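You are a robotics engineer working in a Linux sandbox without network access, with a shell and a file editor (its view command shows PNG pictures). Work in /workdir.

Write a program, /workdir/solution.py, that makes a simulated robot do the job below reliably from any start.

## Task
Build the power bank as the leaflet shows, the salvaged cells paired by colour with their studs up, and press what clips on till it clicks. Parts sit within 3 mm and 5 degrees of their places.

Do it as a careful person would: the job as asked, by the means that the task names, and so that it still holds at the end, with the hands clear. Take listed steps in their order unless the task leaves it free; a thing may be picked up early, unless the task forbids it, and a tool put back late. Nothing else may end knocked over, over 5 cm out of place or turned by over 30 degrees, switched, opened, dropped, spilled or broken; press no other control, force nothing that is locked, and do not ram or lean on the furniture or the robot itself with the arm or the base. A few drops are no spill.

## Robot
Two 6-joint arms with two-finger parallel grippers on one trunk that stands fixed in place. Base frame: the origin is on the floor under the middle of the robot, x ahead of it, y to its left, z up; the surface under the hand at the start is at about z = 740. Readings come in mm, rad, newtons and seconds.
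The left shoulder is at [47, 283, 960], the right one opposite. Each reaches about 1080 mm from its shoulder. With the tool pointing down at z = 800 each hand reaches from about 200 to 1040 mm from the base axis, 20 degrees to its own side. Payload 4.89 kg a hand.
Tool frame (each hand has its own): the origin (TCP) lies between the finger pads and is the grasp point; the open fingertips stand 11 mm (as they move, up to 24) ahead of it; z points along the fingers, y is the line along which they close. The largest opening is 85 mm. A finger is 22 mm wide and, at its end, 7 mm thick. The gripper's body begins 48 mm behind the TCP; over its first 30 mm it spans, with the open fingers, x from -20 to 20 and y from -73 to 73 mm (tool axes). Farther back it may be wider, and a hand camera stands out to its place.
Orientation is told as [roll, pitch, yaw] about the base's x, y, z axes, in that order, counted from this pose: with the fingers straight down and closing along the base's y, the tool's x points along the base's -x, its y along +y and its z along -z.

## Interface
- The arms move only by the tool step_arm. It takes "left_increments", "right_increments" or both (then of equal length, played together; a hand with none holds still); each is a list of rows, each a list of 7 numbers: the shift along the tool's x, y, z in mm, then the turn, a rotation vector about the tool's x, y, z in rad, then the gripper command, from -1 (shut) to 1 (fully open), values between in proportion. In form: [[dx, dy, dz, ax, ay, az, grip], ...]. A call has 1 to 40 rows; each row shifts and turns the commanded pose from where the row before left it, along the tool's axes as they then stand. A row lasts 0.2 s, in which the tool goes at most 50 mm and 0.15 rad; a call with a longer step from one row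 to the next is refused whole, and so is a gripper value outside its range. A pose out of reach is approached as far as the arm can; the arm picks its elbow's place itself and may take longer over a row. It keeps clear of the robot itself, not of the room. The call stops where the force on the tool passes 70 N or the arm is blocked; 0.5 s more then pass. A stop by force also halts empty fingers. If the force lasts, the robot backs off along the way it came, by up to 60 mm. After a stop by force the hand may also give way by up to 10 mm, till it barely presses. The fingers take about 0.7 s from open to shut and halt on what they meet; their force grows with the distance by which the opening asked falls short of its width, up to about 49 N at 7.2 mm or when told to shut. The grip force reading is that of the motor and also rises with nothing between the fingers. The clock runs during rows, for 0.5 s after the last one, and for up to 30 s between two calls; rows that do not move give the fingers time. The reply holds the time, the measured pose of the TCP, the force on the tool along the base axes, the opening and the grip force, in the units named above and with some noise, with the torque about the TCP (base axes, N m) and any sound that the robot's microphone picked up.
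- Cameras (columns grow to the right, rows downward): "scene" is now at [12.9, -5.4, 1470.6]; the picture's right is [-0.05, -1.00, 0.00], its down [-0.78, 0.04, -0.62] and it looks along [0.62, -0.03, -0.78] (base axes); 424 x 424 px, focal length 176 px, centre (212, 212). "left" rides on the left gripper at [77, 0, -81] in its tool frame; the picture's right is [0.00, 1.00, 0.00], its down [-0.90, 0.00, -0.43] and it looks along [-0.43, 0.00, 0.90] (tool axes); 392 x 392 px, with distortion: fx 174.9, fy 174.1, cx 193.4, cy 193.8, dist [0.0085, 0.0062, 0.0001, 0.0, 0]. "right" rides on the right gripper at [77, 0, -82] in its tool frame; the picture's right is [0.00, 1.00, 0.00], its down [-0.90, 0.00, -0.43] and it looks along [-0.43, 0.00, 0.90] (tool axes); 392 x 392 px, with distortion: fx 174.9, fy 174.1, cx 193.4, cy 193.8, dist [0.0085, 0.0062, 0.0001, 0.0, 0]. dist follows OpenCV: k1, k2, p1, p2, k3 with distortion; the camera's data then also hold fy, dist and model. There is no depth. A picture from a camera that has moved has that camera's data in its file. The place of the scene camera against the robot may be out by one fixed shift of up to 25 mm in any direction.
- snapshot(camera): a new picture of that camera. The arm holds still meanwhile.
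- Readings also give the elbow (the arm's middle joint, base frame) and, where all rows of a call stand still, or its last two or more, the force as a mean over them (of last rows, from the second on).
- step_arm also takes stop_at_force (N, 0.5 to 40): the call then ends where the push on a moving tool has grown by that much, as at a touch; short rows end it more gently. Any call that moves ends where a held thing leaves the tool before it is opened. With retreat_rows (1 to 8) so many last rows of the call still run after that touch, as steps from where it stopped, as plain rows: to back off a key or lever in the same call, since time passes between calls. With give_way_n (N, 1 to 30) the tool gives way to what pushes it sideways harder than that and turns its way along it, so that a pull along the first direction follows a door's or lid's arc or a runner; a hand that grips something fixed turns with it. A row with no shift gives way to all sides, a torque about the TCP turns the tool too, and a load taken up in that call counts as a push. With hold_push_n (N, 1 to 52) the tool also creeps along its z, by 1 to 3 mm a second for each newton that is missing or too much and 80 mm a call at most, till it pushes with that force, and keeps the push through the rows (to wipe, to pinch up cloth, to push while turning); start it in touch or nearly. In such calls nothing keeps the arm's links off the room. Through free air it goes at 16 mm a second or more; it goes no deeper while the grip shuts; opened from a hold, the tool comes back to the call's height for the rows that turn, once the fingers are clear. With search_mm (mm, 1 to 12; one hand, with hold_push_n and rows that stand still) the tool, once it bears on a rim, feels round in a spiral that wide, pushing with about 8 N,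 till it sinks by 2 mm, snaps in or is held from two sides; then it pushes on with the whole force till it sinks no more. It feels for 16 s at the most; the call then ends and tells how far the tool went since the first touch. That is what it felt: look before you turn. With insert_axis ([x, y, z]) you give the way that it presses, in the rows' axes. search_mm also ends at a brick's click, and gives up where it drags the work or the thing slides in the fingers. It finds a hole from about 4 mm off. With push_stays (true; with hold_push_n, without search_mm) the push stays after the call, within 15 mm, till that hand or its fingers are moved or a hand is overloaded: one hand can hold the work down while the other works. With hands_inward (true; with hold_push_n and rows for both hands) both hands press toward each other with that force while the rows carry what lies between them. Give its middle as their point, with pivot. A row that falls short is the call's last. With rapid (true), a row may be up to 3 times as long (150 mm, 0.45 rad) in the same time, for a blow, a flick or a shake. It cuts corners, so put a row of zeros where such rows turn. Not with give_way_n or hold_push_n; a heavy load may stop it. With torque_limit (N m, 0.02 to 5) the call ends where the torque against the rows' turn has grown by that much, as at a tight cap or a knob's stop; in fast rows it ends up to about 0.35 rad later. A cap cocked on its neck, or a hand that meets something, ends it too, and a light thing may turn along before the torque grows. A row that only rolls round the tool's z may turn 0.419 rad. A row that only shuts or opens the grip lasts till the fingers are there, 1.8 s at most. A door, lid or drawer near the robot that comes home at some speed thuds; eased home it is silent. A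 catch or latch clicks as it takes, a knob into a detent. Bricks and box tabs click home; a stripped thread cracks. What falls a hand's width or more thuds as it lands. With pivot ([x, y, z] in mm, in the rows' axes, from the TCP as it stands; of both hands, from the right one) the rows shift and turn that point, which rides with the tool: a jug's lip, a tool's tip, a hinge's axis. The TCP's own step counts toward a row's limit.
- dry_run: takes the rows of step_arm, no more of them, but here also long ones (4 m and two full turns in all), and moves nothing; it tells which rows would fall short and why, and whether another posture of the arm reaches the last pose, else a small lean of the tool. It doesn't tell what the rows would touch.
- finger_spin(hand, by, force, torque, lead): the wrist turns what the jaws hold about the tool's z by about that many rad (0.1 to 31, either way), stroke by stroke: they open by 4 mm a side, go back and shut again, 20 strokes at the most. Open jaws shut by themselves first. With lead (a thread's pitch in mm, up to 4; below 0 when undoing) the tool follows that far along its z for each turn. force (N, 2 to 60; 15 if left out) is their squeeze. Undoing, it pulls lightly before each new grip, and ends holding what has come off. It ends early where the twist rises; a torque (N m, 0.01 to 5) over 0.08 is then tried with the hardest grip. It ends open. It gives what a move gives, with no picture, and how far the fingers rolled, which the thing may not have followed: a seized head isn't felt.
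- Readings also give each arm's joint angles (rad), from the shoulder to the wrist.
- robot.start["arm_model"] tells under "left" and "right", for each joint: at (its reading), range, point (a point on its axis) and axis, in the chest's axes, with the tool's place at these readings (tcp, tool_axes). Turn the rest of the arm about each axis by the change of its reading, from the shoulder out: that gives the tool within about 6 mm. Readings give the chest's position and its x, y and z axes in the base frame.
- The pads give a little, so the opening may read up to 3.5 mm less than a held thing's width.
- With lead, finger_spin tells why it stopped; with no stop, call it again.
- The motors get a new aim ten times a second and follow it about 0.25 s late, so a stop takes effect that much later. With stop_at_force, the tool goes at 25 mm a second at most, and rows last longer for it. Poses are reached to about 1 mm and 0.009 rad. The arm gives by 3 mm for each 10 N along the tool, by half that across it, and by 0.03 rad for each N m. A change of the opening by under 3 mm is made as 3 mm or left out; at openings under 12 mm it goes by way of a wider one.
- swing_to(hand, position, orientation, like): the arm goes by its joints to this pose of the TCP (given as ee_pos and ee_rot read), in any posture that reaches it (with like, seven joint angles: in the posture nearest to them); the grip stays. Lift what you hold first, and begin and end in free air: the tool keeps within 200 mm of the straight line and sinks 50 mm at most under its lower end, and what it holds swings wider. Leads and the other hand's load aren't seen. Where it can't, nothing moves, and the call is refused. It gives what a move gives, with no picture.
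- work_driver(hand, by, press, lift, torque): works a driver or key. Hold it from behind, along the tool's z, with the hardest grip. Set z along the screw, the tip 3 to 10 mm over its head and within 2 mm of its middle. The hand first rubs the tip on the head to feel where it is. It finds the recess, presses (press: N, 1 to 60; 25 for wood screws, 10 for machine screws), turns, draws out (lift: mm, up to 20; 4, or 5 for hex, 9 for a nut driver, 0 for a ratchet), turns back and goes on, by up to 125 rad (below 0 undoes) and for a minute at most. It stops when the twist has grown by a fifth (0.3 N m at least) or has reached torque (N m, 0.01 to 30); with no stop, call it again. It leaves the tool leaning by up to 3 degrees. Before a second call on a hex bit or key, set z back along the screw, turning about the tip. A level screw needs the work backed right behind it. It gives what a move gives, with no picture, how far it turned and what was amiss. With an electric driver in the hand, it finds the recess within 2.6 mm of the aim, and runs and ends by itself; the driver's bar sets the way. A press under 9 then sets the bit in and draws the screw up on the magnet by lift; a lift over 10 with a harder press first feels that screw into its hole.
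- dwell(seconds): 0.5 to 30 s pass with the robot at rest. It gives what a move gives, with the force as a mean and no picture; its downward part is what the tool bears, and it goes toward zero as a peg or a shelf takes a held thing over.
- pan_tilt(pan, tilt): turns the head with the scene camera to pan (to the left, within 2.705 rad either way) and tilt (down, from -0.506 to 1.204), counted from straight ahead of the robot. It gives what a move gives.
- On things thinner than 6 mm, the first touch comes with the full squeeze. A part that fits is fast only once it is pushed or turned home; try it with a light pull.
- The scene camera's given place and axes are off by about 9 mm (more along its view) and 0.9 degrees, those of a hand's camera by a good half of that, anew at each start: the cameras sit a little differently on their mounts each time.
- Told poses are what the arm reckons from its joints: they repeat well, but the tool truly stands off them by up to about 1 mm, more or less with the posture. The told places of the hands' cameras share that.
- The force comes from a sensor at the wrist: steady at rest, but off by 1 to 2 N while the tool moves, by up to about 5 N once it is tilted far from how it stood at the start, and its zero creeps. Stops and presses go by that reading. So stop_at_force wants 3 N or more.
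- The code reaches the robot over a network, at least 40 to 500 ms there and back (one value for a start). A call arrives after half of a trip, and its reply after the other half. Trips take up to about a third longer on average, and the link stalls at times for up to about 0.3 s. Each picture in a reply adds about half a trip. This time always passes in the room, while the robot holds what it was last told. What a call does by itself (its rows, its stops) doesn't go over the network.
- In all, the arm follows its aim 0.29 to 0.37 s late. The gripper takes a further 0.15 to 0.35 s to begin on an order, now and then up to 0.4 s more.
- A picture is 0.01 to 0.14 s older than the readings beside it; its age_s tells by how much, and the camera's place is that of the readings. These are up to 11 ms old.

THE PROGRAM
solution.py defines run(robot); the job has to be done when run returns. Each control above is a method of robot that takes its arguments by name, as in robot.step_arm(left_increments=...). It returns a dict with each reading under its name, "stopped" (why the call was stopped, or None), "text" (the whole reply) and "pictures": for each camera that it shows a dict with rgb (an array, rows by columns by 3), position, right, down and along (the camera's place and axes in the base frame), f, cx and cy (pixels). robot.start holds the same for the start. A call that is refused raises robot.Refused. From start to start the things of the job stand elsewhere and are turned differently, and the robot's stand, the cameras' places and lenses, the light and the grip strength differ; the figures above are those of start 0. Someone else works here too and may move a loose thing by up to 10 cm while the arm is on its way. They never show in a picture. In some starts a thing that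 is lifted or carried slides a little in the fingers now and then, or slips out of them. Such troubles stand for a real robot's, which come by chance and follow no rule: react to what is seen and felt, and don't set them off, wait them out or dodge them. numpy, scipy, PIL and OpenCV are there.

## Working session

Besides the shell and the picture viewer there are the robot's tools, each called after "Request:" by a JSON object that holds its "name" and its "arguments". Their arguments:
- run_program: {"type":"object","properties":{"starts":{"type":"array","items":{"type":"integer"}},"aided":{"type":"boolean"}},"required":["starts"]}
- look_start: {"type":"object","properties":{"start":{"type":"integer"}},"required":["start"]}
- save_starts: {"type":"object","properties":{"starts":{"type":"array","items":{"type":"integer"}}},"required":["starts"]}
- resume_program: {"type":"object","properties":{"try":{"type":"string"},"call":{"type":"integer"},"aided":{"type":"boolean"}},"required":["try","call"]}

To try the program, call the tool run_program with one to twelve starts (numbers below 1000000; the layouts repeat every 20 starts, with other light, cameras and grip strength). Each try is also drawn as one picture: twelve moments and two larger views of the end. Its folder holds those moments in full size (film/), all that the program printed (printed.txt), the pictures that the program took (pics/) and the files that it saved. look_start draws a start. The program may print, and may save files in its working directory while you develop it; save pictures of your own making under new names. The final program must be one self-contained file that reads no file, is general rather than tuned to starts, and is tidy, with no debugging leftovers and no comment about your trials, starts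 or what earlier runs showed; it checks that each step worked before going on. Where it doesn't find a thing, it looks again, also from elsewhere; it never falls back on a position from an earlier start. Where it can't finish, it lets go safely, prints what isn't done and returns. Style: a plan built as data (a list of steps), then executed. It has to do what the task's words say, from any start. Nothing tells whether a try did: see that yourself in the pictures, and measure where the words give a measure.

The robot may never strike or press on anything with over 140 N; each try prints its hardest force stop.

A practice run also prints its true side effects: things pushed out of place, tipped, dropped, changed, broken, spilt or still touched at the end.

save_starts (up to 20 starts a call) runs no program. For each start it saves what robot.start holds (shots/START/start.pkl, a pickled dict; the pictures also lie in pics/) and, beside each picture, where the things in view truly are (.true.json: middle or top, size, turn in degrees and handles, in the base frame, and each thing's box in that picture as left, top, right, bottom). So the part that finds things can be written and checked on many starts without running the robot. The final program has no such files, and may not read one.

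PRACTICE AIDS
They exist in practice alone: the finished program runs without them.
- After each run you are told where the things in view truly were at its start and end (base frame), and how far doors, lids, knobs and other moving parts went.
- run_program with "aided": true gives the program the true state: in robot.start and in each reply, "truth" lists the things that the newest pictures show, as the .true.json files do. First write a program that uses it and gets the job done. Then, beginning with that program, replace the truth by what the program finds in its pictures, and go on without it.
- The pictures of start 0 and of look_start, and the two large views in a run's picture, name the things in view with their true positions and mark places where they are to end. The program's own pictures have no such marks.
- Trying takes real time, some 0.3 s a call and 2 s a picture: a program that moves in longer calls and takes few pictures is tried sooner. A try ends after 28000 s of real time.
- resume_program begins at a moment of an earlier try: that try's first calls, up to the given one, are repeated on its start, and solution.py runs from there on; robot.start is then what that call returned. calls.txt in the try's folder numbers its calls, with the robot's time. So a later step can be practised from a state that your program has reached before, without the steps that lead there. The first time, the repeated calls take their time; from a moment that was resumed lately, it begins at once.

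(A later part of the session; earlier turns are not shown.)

```bash
cd /workdir && cat src/1_geometry.py src/2_*.py
```

```text
"""Builds the power bank that the leaflet shows.

The job is the list PLAN. Every part is found with the hand cameras by matching a solid model of it,
turned upright between the two hands where it lies on its side, pressed into its place and checked.
Lengths are in mm and poses are 4 x 4 matrices.
"""
import re
from dataclasses import dataclass, field
from functools import cached_property, lru_cache, partial
from itertools import product

import cv2
import numpy as np
from scipy.spatial import ConvexHull
from scipy.spatial.transform import Rotation

# ---------------------------------------------------------------------------------------- geometry

DEG = np.pi / 180
X, Y, Z = np.eye(3)


def unit(v):
    v = np.asarray(v, float)
    return v / np.maximum(np.linalg.norm(v, axis=-1, keepdims=True), 1e-9)


def rot(vector):
    return cv2.Rodrigues(np.asarray(vector, float))[0]


def rotvec(matrix):
    return Rotation.from_matrix(matrix[:3, :3]).as_rotvec()


def pose(position=(0, 0, 0), rotation=np.eye(3)):
    T = np.eye(4)
    T[:3, :3], T[:3, 3] = rotation, position
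    return T


def shift(x=0., y=0., z=0.):
    return pose((x, y, z))


def turn(axis, degrees):
    return pose(rotation=rot(np.asarray(axis) * degrees * DEG))


def inv(T):
    return pose(-T[:3, :3].T @ T[:3, 3], T[:3, :3].T)


def apply(T, points):
    return np.asarray(points, float) @ T[:3, :3].T + T[:3, 3]


def angle(a, b):
    """The angle between two directions, in degrees."""
    return np.arccos(np.clip(unit(a) @ unit(b), -1, 1)) / DEG


def grid(*axes):
    return np.stack(np.meshgrid(*axes, indexing='ij'), -1).reshape(-1, len(axes)).astype(float)


def box(x, y, z):
    """The corners of a box, from its three spans."""
    return grid(x, y, z)


def slab(length, width, z, radius=0., at=(0, 0)):
    """The corners of a box about an upright axis, with rounded upright edges."""
    arcs = [(a * (length / 2 - radius + radius * np.cos(t)), b * (width / 2 - radius + radius * np.sin(t)))
            for a, b, t in product((1, -1), (1, -1), np.linspace(0, np.pi / 2, 4 if radius else 1))]
    return np.array([(at[0] + x, at[1] + y, height) for x, y in arcs for height in z])


def lathe(*rings, at=(0, 0)):
    """The corners of a round body, from its rings (radius, height)."""
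    return np.array([(at[0] + r * np.cos(t), at[1] + r * np.sin(t), z)
                     for r, z in rings for t in np.arange(20) * np.pi / 10])


def drum(radius, z, at=(0, 0)):
    return lathe((radius, z[0]), (radius, z[1]), at=at)


class Solid:
    """A convex body of one paint. A mark is only seen, it is in nothing's way."""

    def __init__(self, corners, paint='black', mark=False):
        self.corners, self.paint, self.mark = corners, paint, mark
        hull = ConvexHull(corners)
        planes = np.unique(hull.equations.round(5), axis=0)
        self.normals, self.offsets = planes[:, :3], planes[:, 3]
        self.centre = corners.mean(0)
        self.radius = np.linalg.norm(corners - self.centre, axis=1).max()
        self.edges = [(*corners[np.delete(hull.simplices[f], k)], *hull.equations[[f, g], :3])
                      for f, others in enumerate(hull.neighbors) for k, g in enumerate(others)
                      if f < g and hull.equations[f, :3] @ hull.equations[g, :3] < .9999]

    def distance(self, points):
        """How far points lie outside at least; below zero within."""
        return (points @ self.normals.T + self.offsets).max(-1)

    def entry(self, eye, rays):
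        """How far each ray goes from the eye till it enters; infinite where it misses."""
        depth = np.full(len(rays), np.inf)
        middle = self.centre - eye
        near = np.flatnonzero(middle @ middle - (rays @ middle) ** 2 < self.radius ** 2)
        slope = rays[near] @ self.normals.T + 1e-12
        reach = -(self.normals @ eye + self.offsets) / slope
        enter = np.where(slope < 0, reach, 0).max(1)
        hit = (enter > 0) & (enter < np.where(slope > 0, reach, np.inf).min(1))
        depth[near[hit]] = enter[hit]
        return depth


class Model:
    """A rigid thing made of solids, with points strung along its edges."""

    def __init__(self, *solids, spacing=1.5):
        self.solids = solids
        self.bodies = [s for s in solids if not s.mark]
        self.paints = np.array([s.paint for s in solids] + [''])
        self.paint = max(self.bodies, key=lambda s: s.radius).paint
        self.corners = np.vstack([s.corners for s in self.bodies])
        self.low, self.high = self.corners.min(0), self.corners.max(0)
        self.centre = (self.low + self.high) / 2
        self.radius = np.linalg.norm(self.corners - self.centre, axis=1).max()
        rows = []
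        for solid in solids:
            for a, b, n1, n2 in solid.edges:
                length = np.linalg.norm(b - a)
                count = max(1, round(length / spacing))
                share = (np.arange(count)[:, None] + .5) / count
                traits = np.r_[(b - a) / length, n1, n2, length / count, solid.mark]
                rows.append(np.c_[a + share * (b - a), np.tile(traits, (count, 1))])
        rows = np.vstack(rows)
        self.points, self.tangents, self.faces = rows[:, :3], rows[:, 3:6], rows[:, 6:12].reshape(-1, 2, 3)
        self.lengths = rows[:, 12]
        self.skin = np.r_[self.corners, self.points[rows[:, 13] == 0]]

    @cached_property
    def bare(self):
        """The same without its marks."""
        return Model(*self.bodies)

    def cast(self, eye, rays):
        """The depth and the index of the solid that each ray meets first (-1 for none)."""
        depths = np.array([s.entry(eye, rays) for s in self.solids])
        depth = depths.min(0)
        return depth, np.where(np.isfinite(depth), depths.argmin(0), -1)

    def distance(self, points, within):
        """The least distance of the points from the model, where it is less than `within`."""
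        least = within
        points = points[((points > self.low - within) & (points < self.high + within)).all(1)]
        if len(points):
            least = min(least, *(s.distance(points).min() for s in self.bodies))
        return least


@dataclass(eq=False, frozen=True)
class Body:
    """A model at a pose."""
    model: Model
    pose: np.ndarray

    @cached_property
    def centre(self):
        return apply(self.pose, self.model.centre)

    @cached_property
    def bounds(self):
        corners = apply(self.pose, self.model.corners)
        return corners.min(0), corners.max(0)

    @property
    def bottom(self):
        return self.bounds[0][2]

    @property
    def top(self):
        return self.bounds[1][2]

    def moved(self, T):
        return Body(self.model, T @ self.pose)

    def cast(self, eye, rays):
        return self.model.cast(apply(inv(self.pose), eye), rays @ self.pose[:3, :3])

    def gap(self, other, within):
        """The clearance between two bodies, up to `within`; below zero where they overlap."""
        if max(*(self.bounds[0] - other.bounds[1]), *(other.bounds[0] - self.bounds[1])) >= within:
            return within
        into = inv(other.pose) @ self.pose
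        return min(other.model.distance(apply(into, self.model.skin), within),
                   self.model.distance(apply(inv(into), other.model.skin), within))


# ------------------------------------------------------------------------------------------- parts
# A part's origin is the middle of its underside and its axes are those of the base once it is fitted:
# x toward the ports, y toward the handle, z up.

TABLE_Z, MAT_Z = 740., 746.

# Ranges of brightness, of red against green and of blue against green: logarithms, the work board being 0.
PAINTS = {
    'mat': ((-.45, .2), (-.02, .04), (-.05, .03)),
    'table': ((-.3, .08), (-.095, -.05), (.12, .195)),
    'white': ((.15, .9), (-.08, -.02), (.07, .14)),
    'grey': ((-.6, .9), (-.1, -.03), (.08, .2)),
    'black': ((-3, -.55), (-.12, .02), (-.02, .19)),
    'pit': ((-3, .9), (-.12, .02), (.02, .19)),
    'screen': ((-.7, .2), (-.19, -.1), (-.03, .06)),
    'red': ((-1.4, .2), (.42, 1.1), (-.1, .12)),
    'pink': ((-.9, .15), (.18, .47), (.15, .33)),
    'orange': ((-1.5, .2), (.33, .62), (-.85, -.24)),
    'green': ((-1.3, 0), (-.9, -.25), (-.5, -.15)),
    'blue': ((-1.1, 0), (-.48, -.17), (.3, .62)),
    'circuit': ((-1.2, .3), (-.45, -.08), (.17, .55)),
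}
ALIKE = {'blue': 'circuit', 'circuit': 'blue', 'red': 'pink', 'pink': 'red'}
SHADES = {'pit': -1.4, 'black': -1., 'circuit': -.3, 'grey': .2, 'white': .4}   # lightness; any other paint is 0


def mark(corners, paint):
    return Solid(corners, paint, mark=True)


def corner_guides(length, width, at, z):
    """The four dark angles that mark a socket on the cover."""
    return [mark(box(at[0] + a * (length / 2 + np.array(x)), at[1] + b * (width / 2 + np.array(y)), z), 'black')
            for a, b in product((1, -1), (1, -1)) for x, y in (((-3.5, 2), (.3, 2)), ((.3, 2), (-3.5, 2)))]


def round_guide(radius, at, z):
    return [mark(drum(radius + 2.7, z, at), 'black'), mark(drum(radius + .5, (z[0], z[1] + .05), at), 'orange')]


def cell_model(paint):
    return Model(Solid(drum(9, (0, 64.4)), paint), mark(drum(7.6, (64, 64.5)), 'white'),
                 mark(drum(3.6, (64, 65)), 'grey'))


WELLS = {paint: [(x, 13.5), (x, -13.5)] for paint, x in (('green', -44), ('pink', -17), ('blue', 10))}
SOCKETS = {'display': (-34, -13), 'button': (6, -13), 'lens': (40, -13), 'handle': (0, 17)}

BASE = Model(Solid(slab(126, 58, (0, 16.5), 3)), Solid(slab(121, 52, (16, 22), 2)),
             *[mark(drum(9.6, (21, 22.05), at), 'pit') for pair in WELLS.values() for at in pair],
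             mark(slab(11.4, 31, (21, 22.05), at=(44, 0)), 'pit'), spacing=2)
BOARD = Model(Solid(slab(10, 30, (0, 13)), 'white'), Solid(slab(2, 44, (12, 56)), 'circuit'),
              Solid(slab(12, 36, (55, 64)), 'white'),
              *[Solid(box((0, 13), (y - 6.5, y + 6.5), (38, 44)), 'circuit') for y in (10, -10)],
              *[mark(box((11, 13.05), (y - 6.55, y + 6.55), (37.95, 44.05)), 'grey') for y in (10, -10)],
              mark(box((0, 1.1), (-16, -2), (25, 38)), 'grey'))
PLATE = Model(Solid(slab(77, 50, (0, 8.3), 1), 'white'), Solid(box((27.7, 38.3), (-7, 7), (8, 11)), 'red'),
              *[mark(slab(67, 8, (8, 8.35), at=(1.2, y)), 'grey') for y in (13.4, -13.4)])
FUSE = Model(Solid(slab(35, 12, (0, 8)), 'red'), mark(slab(14, 5, (7, 8.05)), 'white'), spacing=1)
COVER = Model(Solid(slab(125.5, 57.8, (0, 70.4), 3), 'orange'),
              *corner_guides(34, 18, SOCKETS['display'], (70, 72.4)),
              *corner_guides(96, 12, SOCKETS['handle'], (70, 72.4)),
              *round_guide(7, SOCKETS['button'], (70, 72.4)), *round_guide(10, SOCKETS['lens'], (70, 72.4)),
              *[mark(box((62, 62.8), (y - 7, y + 7), (34, 41)), 'black') for y in (9.5, -9.5)], spacing=2)
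DISPLAY = Model(Solid(slab(34, 18, (0, 9))), mark(slab(29, 13, (8, 9.05)), 'screen'),
                *[mark(box((x - 2, x + 2), (-5, top), (8, 9.1)), 'black')
                  for x, top in ((-9.6, -2), (-3.2, .5), (3.2, 2.8), (9.6, 5))], spacing=1)
BUTTON = Model(Solid(drum(6.1, (0, 5)), 'green'), Solid(lathe((7, 4), (7, 9), (6.2, 10)), 'green'), spacing=1)
LENS = Model(Solid(lathe((10, 0), (10, 9.2), (7.2, 12.6), (3, 14)), 'white'), spacing=1)
HANDLE = Model(Solid(box((-48, 48), (-6, 6), (14, 22))),
               *[Solid(slab(12, 12, (0, 21), at=(x, 0))) for x in (42, -42)])


# What stands fixed about the base's first place, in the axes of the robot.
MAT = Model(Solid(box((-150, 370), (-340, 340), (-6, 0)), 'mat'), spacing=20)
NESTS = [Model(Solid(drum(13, (0, 9), at), 'mat'), spacing=3)
         for at in ((30, 160), (30, 215), (-30, 160), (-30, 270), (-90, 160), (-90, 215))]
NESTS += [Model(Solid(slab(7, 20, (0, 7), at=(x, -150)), 'mat'), spacing=3) for x in (-106, -74)]
LEAFLET = Model(Solid(np.array([(x, y, z) for x, z in ((173, 0), (365, 265), (420, 0)) for y in (-212, 212)]),
                      'paper'), spacing=10)
OTHER_WORK = Model(Solid(box((-110, 400), (-800, -385), (-6, 130)), 'other'), spacing=20)
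TABLE = Model(Solid(box((100, 1200), (-900, 900), (TABLE_Z - 30, TABLE_Z)), 'table'), spacing=500)


def tip(width):
    """How far the fingertips stand ahead of the TCP at this opening."""
    return np.sqrt(57 ** 2 - (width / 2 - 6) ** 2) - 32.9


@dataclass(eq=False)
class Grasp:
    """The tool's pose in the axes of a part, and the width that the fingers meet."""
    pose: np.ndarray
    width: float
    cost: float = 0.

    @property
    def from_above(self):
        return self.pose[2, 2] < -.99


def grasps(width, tips, approach, closing, spins=1, slack=0):
    """The holds with the fingertips at this point or `slack` beside it: either way round, and at each like turn."""
    T = pose(tips, np.c_[np.cross(closing, approach), closing, approach]) @ shift(z=-tip(width))
    found = {}
    for k, roll, aside in product(range(spins), (0, 180), (0, slack, -slack)):
        spun = turn(Z, 360 * k / spins) @ T @ turn(Z, roll) @ shift(aside)
        found.setdefault(tuple(spun.round(3).flat), Grasp(spun, width, abs(aside) / 3))
    return list(found.values())


@dataclass(eq=False)
class Kind:
    """What is known about a sort of part."""
    name: str
    model: Model
    rests: list         # the part's axes that may point up while it lies about
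    spins: int          # how many turns about its z leave it the same
    grasps: list
    bias: float = 0.    # how much the first of its rests is favoured where the pictures leave a doubt
    signs: tuple = ()   # the paints that give it away from afar, if not its main one


ROUND = 12
BASE_KIND = Kind('base', BASE, [Z], 1, [])
KINDS = {kind.name: kind for kind in [
    Kind('cover', COVER, [Y, -Y, Z, -Z, X, -X], 1, grasps(58, (0, 0, 46), -Z, Y)
         + grasps(71, (50, -7, 35.2), -Y, Z, 2) + grasps(71, (-50, -7, 35.2), -Y, Z, 2)),
    Kind('plate', PLATE, [Z, -Z], 1, grasps(50, (0, 0, 1.3), -Z, Y, slack=12)),
    Kind('board', BOARD, [X, -X, Z], 1, grasps(12, (0, 0, 50), -Z, X) + grasps(44, (-4, 0, 26), -X, Y, 2, 7),
         signs=('blue',)),
    *[Kind(paint + ' cell', cell_model(paint), [Z, X, -Z], ROUND, grasps(18, (0, 0, 54), -Z, Y, ROUND)
           + grasps(18, (-6, 0, 20), -X, Y, ROUND, 8)) for paint in WELLS],
    Kind('handle', HANDLE, [Y, Z, -Z], 2, grasps(12, (0, 0, 11), -Z, Y)
         + grasps(22, (42, -3.5, 11), -Y, Z, 2) + grasps(22, (-42, -3.5, 11), -Y, Z, 2)),
    Kind('display', DISPLAY, [Z, -Z, Y, -Y], 1, grasps(18, (0, 0, 2), -Z, Y), signs=('black', 'screen')),
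    Kind('fuse', FUSE, [Z, -Z, Y], 2, grasps(12, (0, 0, 2.7), -Z, Y)),
    Kind('button', BUTTON, [Z, X], ROUND, grasps(14, (0, 0, 3.5), -Z, Y, ROUND), .3),
    Kind('lens', LENS, [Z, X], ROUND, grasps(20, (0, 0, 3), -Z, Y, ROUND), .6),
]}


# -------------------------------------------------------------------------------------------- plan

@dataclass(eq=False)
class Step:
    """One part to be fitted."""
    name: str
    home: tuple         # its place in the axes of the base
    entry: float        # how far above that it may first meet the work
    clicks: bool = True
    slides: float = 0.  # how far it goes down its well after the fingers have let go

    @property
    def kind(self):
        return KINDS[self.name]


COVER_TOP = 86.4
PLAN = [
    *[Step(paint + ' cell', (*well, 3), 19, clicks=False, slides=12) for paint in WELLS for well in WELLS[paint]],
    Step('board', (44, 0, 10), 12),
    Step('plate', (-17, 0, 63), 6, clicks=False),
    Step('fuse', (29.3, 0, 74), 3),
    Step('cover', (0, 0, 16), 66),
    *[Step(name, (*SOCKETS[name], COVER_TOP), 3) for name in ('display', 'button', 'lens', 'handle')],
]
```

```bash
cd /workdir && cat src/3_*.py
```

```text
# ------------------------------------------------------------------------------------------ vision

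def tones_of(colours, white):
    """Colours in the terms of PAINTS."""
    logs = np.log(np.maximum(colours / white, 0) + .08) - np.log(1.08)
    return np.stack([logs.mean(-1), logs[..., 0] - logs[..., 1], logs[..., 2] - logs[..., 1]], -1)


class View:
    """One picture of a hand camera."""

    def __init__(self, picture, camera):
        self.camera = camera
        self.image = cv2.GaussianBlur(picture['rgb'].astype(np.float32), (0, 0), .5)
        u, _, v = np.linalg.svd(np.c_[picture['right'], picture['down'], picture['along']])
        self.told = pose(picture['position'], u @ v)
        self.focus = np.array([picture['f'], picture.get('fy', picture['f'])])
        self.middle = np.array([picture['cx'], picture['cy']])
        self.dist = picture.get('dist', np.zeros(5))
        self.hands = []

    @property
    def pose(self):
        return self.told @ self.camera.mount

    @property
    def eye(self):
        return self.pose[:3, 3]

    def pixel(self, points):
        """Where points, given in the camera's axes, lie in the picture."""
        depth = np.maximum(points[..., 2], 1e-3)
        x, y = points[..., 0] / depth, points[..., 1] / depth
        k1, k2, p1, p2, k3 = self.dist
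        r = np.minimum(x * x + y * y, 4)
        bent = [x * k + 2 * p1 * x * y + p2 * (r + 2 * x * x), y * k + p1 * (r + 2 * y * y) + 2 * p2 * x * y]
        return np.stack(bent, -1) * self.focus + self.middle

    def project(self, points):
        return self.pixel(apply(inv(self.pose), points))

    def shows(self, pixels):
        return ((pixels > 3) & (pixels < np.array(self.image.shape[1::-1]) - 4)).all(-1)

    def sample(self, pixels):
        return cv2.remap(self.image, pixels.astype(np.float32), None, cv2.INTER_CUBIC,
                         borderMode=cv2.BORDER_REPLICATE)

    def tones(self, pixels):
        return tones_of(self.sample(pixels), self.camera.white)

    def colours(self, points, others):
        """The colours of those points that are in plain view."""
        pixels = self.project(points)
        return self.sample(pixels[None])[0][self.shows(pixels) & ~self.hidden(unit(points - self.eye), np.inf, others)]

    def hidden(self, rays, reach, others, paints=()):
        """The rays on which a hand or another body comes within reach, or shows one of these paints."""
        eye, hidden = self.eye, np.zeros(len(rays), bool)
        paints = [*paints, *(ALIKE[paint] for paint in paints if paint in ALIKE)]
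        for body in self.hands + others:
            middle = body.centre - eye
            if (middle @ middle - (rays @ middle) ** 2).min(initial=np.inf) < body.model.radius ** 2:
                depth, index = body.cast(eye, rays)
                hidden |= (depth < reach) | np.isin(body.model.paints, paints)[index]
        return hidden

    def edges_of(self, body, others):
        """The model's edge points that should show, with tangents, lengths and the paints on either side."""
        model, eye = body.model, apply(inv(body.pose), self.eye)
        facing = (model.faces * (eye - model.points)[:, None]).sum(2) > 0
        sharp = model.faces.prod(1).sum(1) < .5
        keep = np.flatnonzero((facing.sum(1) == 1) | (facing.all(1) & sharp))
        points, tangents = model.points[keep], model.tangents[keep]
        rays, reach = unit(points - eye), np.linalg.norm(points - eye, axis=1)
        aside = unit(np.cross(rays, tangents))
        sides = np.stack([model.paints[model.cast(eye, unit(points + k * aside - eye))[1]] for k in (.3, -.3)], 1)
        seen = (sides[:, 0] != sides[:, 1]) & (model.cast(eye, rays)[0] > reach - .3)
        for k in (1.5, -1.5):
            seen &= ~self.hidden(unit(points + k * aside - eye) @ body.pose[:3, :3].T, reach - 1, others)
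        return points[seen], tangents[seen], model.lengths[keep][seen], sides[seen]

    def edges_near(self, pixels, along, reach):
        """For each pixel the normal, the way along it to the nearest colour edge, and that edge's strength."""
        normals = np.c_[-along[:, 1], along[:, 0]]
        steps = np.arange(-reach - 1, reach + 1.01, .25)
        line = pixels[:, None] + steps[:, None] * normals[:, None]
        profile = sum(self.sample(line + k * along[:, None]) for k in (-.7, 0, .7)) / 3
        slope = np.linalg.norm(profile[:, 4:] - profile[:, :-4], axis=2)
        before, here, after, steps = slope[:, :-2], slope[:, 1:-1], slope[:, 2:], steps[3:-3]
        merit = here * ((here >= before) & (here > after)) * np.exp(-(steps / reach) ** 2)
        best = np.arange(len(pixels)), merit.argmax(1)
        bend = np.minimum(before[best] - 2 * here[best] + after[best], -1e-6)
        way = steps[best[1]] + .25 * np.clip(.5 * (before[best] - after[best]) / bend, -1, 1)
        return normals, way, np.where((merit[best] > 0) & self.shows(pixels), here[best], 0)


def nudge(x):
    """The pose made of three shifts (mm) and three turns (degrees)."""
    return pose(x[:3], rot(x[3:6] * DEG))


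def fit_edges(body, views, others, spread, axes=np.eye(3), reaches=(3, 2, 1.5, 1.5), camera=None):
    """The body moved till its edges lie on those of the pictures.

    `spread` tells how far it may shift along and turn about `axes`. With a camera, the place of that
    camera on its hand is fitted as well.
    """
    frame = pose(body.centre, axes)
    spread = np.r_[spread, [6, 6, 6, .7, .7, .7] if camera else []]
    x = np.r_[np.zeros(6), camera.mount[:3, 3], rotvec(camera.mount) / DEG] if camera else np.zeros(6)

    def placed(x):
        return frame @ nudge(x) @ inv(frame) @ body.pose

    def in_camera(x, view):
        return inv(view.told @ nudge(x[6:]) if camera else view.pose) @ placed(x)

    for round_, reach in enumerate(reaches):
        if round_ % 3 == 0:
            edges = [(view, *view.edges_of(Body(body.model, placed(x)), others)) for view in views]
        stiffness, pull = np.diag(spread ** -2.), -x / spread ** 2
        for view, points, tangents, lengths, sides in edges:
            if len(points) < 4:
                continue
            pixels = view.pixel(apply(in_camera(x, view), points))
            along = unit(view.pixel(apply(in_camera(x, view), points + .3 * tangents)) - pixels)
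            normals, way, strength = view.edges_near(pixels, along, reach)
            slopes = np.array([((view.pixel(apply(in_camera(x + dx, view), points)) - pixels) * normals).sum(1)
                               for dx in np.eye(len(x)) * .01]) / .01
            faint = np.isin(sides, ('pit', 'grey')).any(1) & (sides != '').all(1)
            weights = lengths * np.where(faint, .25, 1) * np.clip((strength - 3) / 12, 0, 1)
            weights /= 1 + (way / (.3 * reach)) ** 2
            stiffness += (slopes * weights) @ slopes.T
            pull += slopes @ (weights * way)
        x += np.linalg.solve(stiffness, pull)
        if camera:
            camera.mount = nudge(x[6:])
    return Body(body.model, placed(x))


def misfit(tones, paint):
    """How far colours lie outside the range of a paint."""
    low, high = np.array(PAINTS[paint]).T
    return ((np.maximum(np.maximum(low - tones, tones - high), 0) / [.1, .03, .03]) ** 2).sum(-1)


def votes(tones, tint, paint, off_mat):
    """From -1 to 1: do the colours show this paint, rather than the ground or something else?"""
    mat, tones = misfit(tones, 'mat'), tones - tint
    ground = np.minimum(mat, np.where(off_mat, misfit(tones, 'table'), 6))
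    own = misfit(tones, paint)
    if paint == 'white':
        own = np.minimum(own, misfit(tones, 'grey') + 2)
    return np.tanh((np.minimum(ground, 6) - own - .3) / 2)


class Patch:
    """What one view shows about a point, on an even grid of rays."""

    def __init__(self, view, model, centre, search, cell, ground, others):
        self.eye, self.cell, self.centre = view.eye, cell, centre
        self.ahead = unit(centre - self.eye)
        across = unit(np.cross(self.ahead, view.pose[:3, 1]))
        self.axes = np.array([across, np.cross(self.ahead, across)])
        count = int((1.15 * model.radius + 1.5 * search) / cell) + 4
        self.size, steps = 2 * count + 1, np.arange(-count, count + 1) * cell
        points = centre + grid(steps, steps) @ self.axes
        self.rays, pixels = unit(points - self.eye), view.project(points)
        tones = view.tones(pixels.reshape(self.size, self.size, 2)).reshape(-1, 3)
        self.seen = view.shows(pixels) & ~view.hidden(self.rays, np.linalg.norm(centre - self.eye), others,
                                                      model.paints[:-1])
        rim = self.seen & (np.linalg.norm(points - centre, axis=1) > model.radius + 3) & (abs(tones[:, 0]) < .5)
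        if rim.sum() > 20:
            tones[:, 0] -= np.median(tones[rim, 0])
        off_mat = ground.beyond(self.eye + self.rays * ((MAT_Z - self.eye[2]) / self.rays[:, 2:])) > -4
        known = {paint: votes(tones, view.camera.tint, paint, off_mat) * self.seen for paint in set(model.paints[:-1])}
        self.votes = np.array([np.maximum(known[s.paint], known[model.paint if s.mark and s.paint == 'black'
                                                                else s.paint]) for s in model.solids])
        self.light = tones[:, 0] - tones[:, 1:].sum(1) / 3 + np.maximum(tones[:, 1:].max(1), 0)
        self.spill = np.maximum(known[model.paint], 0)

    def score(self, body, shifts):
        """For each shift of the body, in mm2: the area that speaks for it, that is in view, and that it has."""
        index = body.cast(self.eye, self.rays)[1]
        inside = (index >= 0).astype(np.uint8).reshape(self.size, self.size)
        near, far = (cv2.dilate(inside, np.ones((k, k), np.uint8)) for k in (3, 7))
        cells, ring = np.flatnonzero(inside), np.flatnonzero(far - near)
        start = body.centre - self.eye
        drift = ((start + shifts) / ((start + shifts) @ self.ahead)[:, None] - start / (start @ self.ahead))
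        steps = np.round(drift @ self.axes.T * np.linalg.norm(self.centre - self.eye) / self.cell).astype(int)
        steps = steps[:, :1] * self.size + steps[:, 1:]
        at, around = (cells + steps) % len(index), (ring + steps) % len(index)
        merit = self.votes[index[cells], at].sum(1) - self.spill[around].sum(1)
        return np.array([merit, self.seen[at].sum(1), np.full(len(at), len(cells))]) * self.cell ** 2

    def pattern(self, body):
        """How well the light and dark markings of the body show where they should (mm2)."""
        index = body.cast(self.eye, self.rays)[1].reshape(self.size, self.size)
        inside = cv2.erode(((index >= 0) & self.seen.reshape(index.shape)) * 1., np.ones((3, 3)))

        def blurred(values, width):
            return cv2.GaussianBlur(values * inside, (0, 0), width) / (cv2.GaussianBlur(inside, (0, 0), width) + 1e-6)

        shades = np.array([SHADES.get(paint, 0.) for paint in body.model.paints])[index]
        due, shown = (blurred(v, .7) - blurred(v, 4) for v in (shades, self.light.reshape(index.shape)))
        return (inside * due * (shown - .3 * due)).sum() * self.cell ** 2


class Ground:
    """The table with the work board on it."""

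    def __init__(self, origin=None):
        self.origin = origin

    def beyond(self, points):
        """How far points lie outside the work board's outline; below zero within it."""
        if self.origin is None:
            return np.zeros(np.shape(points)[:-1])
        local = (points - self.origin)[..., :2]
        return np.maximum(MAT.low[:2] - local, local - MAT.high[:2]).max(-1)

    def height(self, points):
        return np.where(self.beyond(points) <= 0, MAT_Z, TABLE_Z)

    def lay(self, model, rotation, spot):
        """The model lying level with its middle over the spot."""
        body = Body(model, pose(spot, rotation[:3, :3]) @ shift(*-model.centre))
        return Body(model, shift(z=self.height(spot) - body.bottom) @ body.pose)

    def rests(self, body):
        """The ways in which a level body can lie where it is: flat, or leaning on the work board's edge."""
        centre, model = body.centre, body.model
        ways = [shift(z=MAT_Z - body.bottom) @ body.pose] if self.beyond(centre) < 3 else []
        if self.beyond(apply(body.pose, model.corners)).max() > 0:
            outward = unit([self.beyond(centre + d) - self.beyond(centre - d) for d in (X, Y, Z)])
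            for lean in range(45):
                T = pose(centre) @ turn(np.cross(Z, outward), lean) @ pose(-centre) @ body.pose
                skin = apply(T, model.skin)
                lift = TABLE_Z - skin[:, 2].min()
                if (skin[:, 2] + lift > self.height(skin) - .4).all():
                    ways.append(shift(z=lift) @ T)
                    break
        return [Body(model, T) for T in ways] or [body]

    def freedom(self, body):
        """How far a resting body may be shifted and turned to suit the pictures."""
        return (10, 10, 1, 2, 2, 10) if lean(body) > .5 else (10, 10, .4, .02, .02, 10)


class Shelf(Ground):
    """The top of the work, for a part that has come to lie there."""

    def __init__(self, origin, level):
        super().__init__(origin)
        self.level = level

    def height(self, points):
        return np.full(np.shape(points)[:-1], self.level)

    def rests(self, body):
        return [body]

    def freedom(self, body):
        return 10, 10, 2, 4, 4, 10


def standing_on(up):
    """The turn that brings this axis of a part to point up."""
    return turn(np.cross(up, Z), 90) if up[2] == 0 else turn(X, 90 - 90 * up[2])


def upright(body):
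    """The body standing level on the work board, at the same spot and heading."""
    T = body.pose
    return Body(body.model, shift(*T[:2, 3], MAT_Z) @ turn(Z, np.arctan2(T[1, 0], T[0, 0]) / DEG))


@dataclass(eq=False)
class Match:
    """A pose of a part and how well the pictures bear it out."""
    body: Body
    merit: float            # the area that speaks for it (mm2 a view), markings counting many times
    share: float = 0.       # the share of its area that has the right colour
    outline: float = 0.     # the share of its outline that shows as an edge
    in_view: float = 0.     # the share of its area that nothing hides

    @property
    def quality(self):
        return (self.share + 2 * self.outline) / 3

    @property
    def sure(self):
        return self.share > .15 and self.quality > .5

    @property
    def absent(self):
        """Whether the place is in view and does not show the part."""
        return self.in_view > .4 and self.outline < .5 and not self.sure


def outline_shown(body, views, others):
    """The share of the body's outline along which the pictures have an edge."""
    shown, whole = 0, 0
    for view in views:
        points, tangents, lengths, sides = view.edges_of(body, others)
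        if len(points):
            pixels = view.project(apply(body.pose, points))
            along = unit(view.project(apply(body.pose, points + .3 * tangents)) - pixels)
            _, way, strength = view.edges_near(pixels, along, 3)
            lengths = lengths * (sides == '').any(1) * view.shows(pixels)
            shown, whole = shown + lengths @ ((abs(way) < 1) * np.clip(strength / 6 - .5, 0, 1)), whole + lengths.sum()
    return shown / max(whole, 4 * body.model.radius)


def rate(body, views, ground, others):
    patches = [Patch(view, body.model, body.centre, 0, 1., ground, others) for view in views]
    merit, area, whole = sum(patch.score(body, np.zeros((1, 3))) for patch in patches)[:, 0]
    marks = sum(patch.pattern(body) for patch in patches)
    return Match(body, (merit + 20 * marks) / len(views), merit / (max(area, .5 * whole / len(views)) + 30),
                 outline_shown(body, views, others), area / max(whole, 1))


def guesses(kind, views, spot, search, ground, others):
    """Rough matches of a part near the spot, the best first."""
    cell = max(1.3, kind.model.radius / 13)
    steps = np.arange(-(search // cell), search // cell + 1) * cell
    shifts, found, patches = grid(steps, steps, [0]), [], {}
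    for up in kind.rests:
        period = 360 / kind.spins if up[2] else 360
        for yaw in np.arange(0, period, 15 if period > 30 else period):
            body = ground.lay(kind.model, turn(Z, yaw) @ standing_on(up), spot)
            level = round(body.centre[2] / 10)
            if level not in patches:
                patches[level] = [Patch(v, kind.model, body.centre, search, cell, ground, others) for v in views]
            merit = sum(patch.score(body, shifts)[0] for patch in patches[level])
            found.append(Match(body.moved(pose(shifts[merit.argmax()])), merit.max()))
    return ranked(kind, found)


def ranked(kind, matches):
    """The best first. A part lies on its usual side unless the pictures clearly say otherwise."""
    return sorted(matches, key=lambda m: -m.merit * (1 + kind.bias * (m.body.pose[2, :3] @ kind.rests[0] > .7)))


def apart(kind, a, b):
    """The distance and the angle between two poses of a part, its symmetry left aside."""
    relative = inv(a.pose) @ b.pose
    if kind.spins == ROUND:
        turned = angle(relative[:3, 2], Z)
    else:
        turned = min(np.linalg.norm(rotvec(relative @ turn(Z, 360 * k / kind.spins))) / DEG
                     for k in range(kind.spins))
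    return np.linalg.norm(a.centre - b.centre), turned


def lean(body):
    """How many degrees the body is off lying flat on one of its sides."""
    return np.arccos(min(1, np.abs(body.pose[2, :3]).max())) / DEG


def flips(kind, body):
    """The body turned over in each way that keeps its outline but makes a difference."""
    middle, found = pose(kind.model.centre), [body]
    for axis in (X, Y, Z):
        flipped = Body(body.model, body.pose @ middle @ turn(axis, 180) @ inv(middle))
        if all(apart(kind, flipped, other)[1] > 90 for other in found):
            found.append(flipped)
    return found[1:]


def recognise(kind, views, spot, ground, others, search=12):
    """The fitted matches of a part near the spot, the best first."""
    def fit(level):
        for body in ground.rests(level):
            body = fit_edges(body, views, others, ground.freedom(body))
            matches[rate(body, views, ground, others)] = level

    rough, tried, matches = guesses(kind, views, spot, search, ground, others), [], {}
    for guess in rough:
        axes = guess.body.pose[:3, :3]
        fresh = all(np.abs(np.diag(axes.T @ other)).min() < .7 for other in tried)
        if not tried or fresh and len(tried) < 4 and guess.merit > .8 * rough[0].merit:
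            tried.append(axes)
            outline = fit_edges(Body(kind.model.bare, guess.body.pose), views, others, (10, 10, 3, .02, .02, 10),
                                reaches=(6, 5, 4, 3, 2))
            fit(Body(kind.model, outline.pose))
    for flipped in flips(kind, matches[ranked(kind, matches)[0]]):
        fit(flipped)
    return ranked(kind, matches)


def likely_spots(kind, views, area, ground, others, count=5):
    """The spots within the area (spans of x and y) where the views show most of the part's paint."""
    model, found, best = kind.model, [], []
    paints = list(kind.signs or [model.paint])
    xs, ys = (np.arange(low, high, 3.) for low, high in area)
    spots, size = grid(xs, ys, [0]), model.high - model.low
    off_mat = ground.beyond(spots) > -4
    for height in {round(np.abs(up) @ size / 20) * 10 + 2 for up in kind.rests}:
        spots[:, 2] = ground.height(spots) + height
        total, number = 0, 0
        for view in views:
            pixels, reach = view.project(spots), np.linalg.norm(spots - view.eye, axis=1)
            seen = view.shows(pixels)
            seen[seen] = ~view.hidden(unit(spots[seen] - view.eye), reach[seen] + 15, others, paints)
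            tones = view.tones(pixels.reshape(len(xs), len(ys), 2)).reshape(-1, 3)
            total += seen * np.max([votes(tones, view.camera.tint, paint, off_mat) for paint in paints], 0).clip(0)
            number += seen
        shown = (total / (number + .3)).reshape(len(xs), len(ys))
        shown = cv2.GaussianBlur(shown, (0, 0), model.radius / 6) - cv2.GaussianBlur(shown, (0, 0), model.radius / 2)
        peaks = np.flatnonzero((shown == cv2.dilate(shown, np.ones((7, 7)))) & (shown > .015))
        found += [(shown.flat[k], spots[k].copy()) for k in peaks]
    for _, spot in sorted(found, key=lambda f: -f[0]):
        if len(best) < count and all(np.linalg.norm((spot - other)[:2]) > 15 for other in best):
            best.append(spot)
    return best
```

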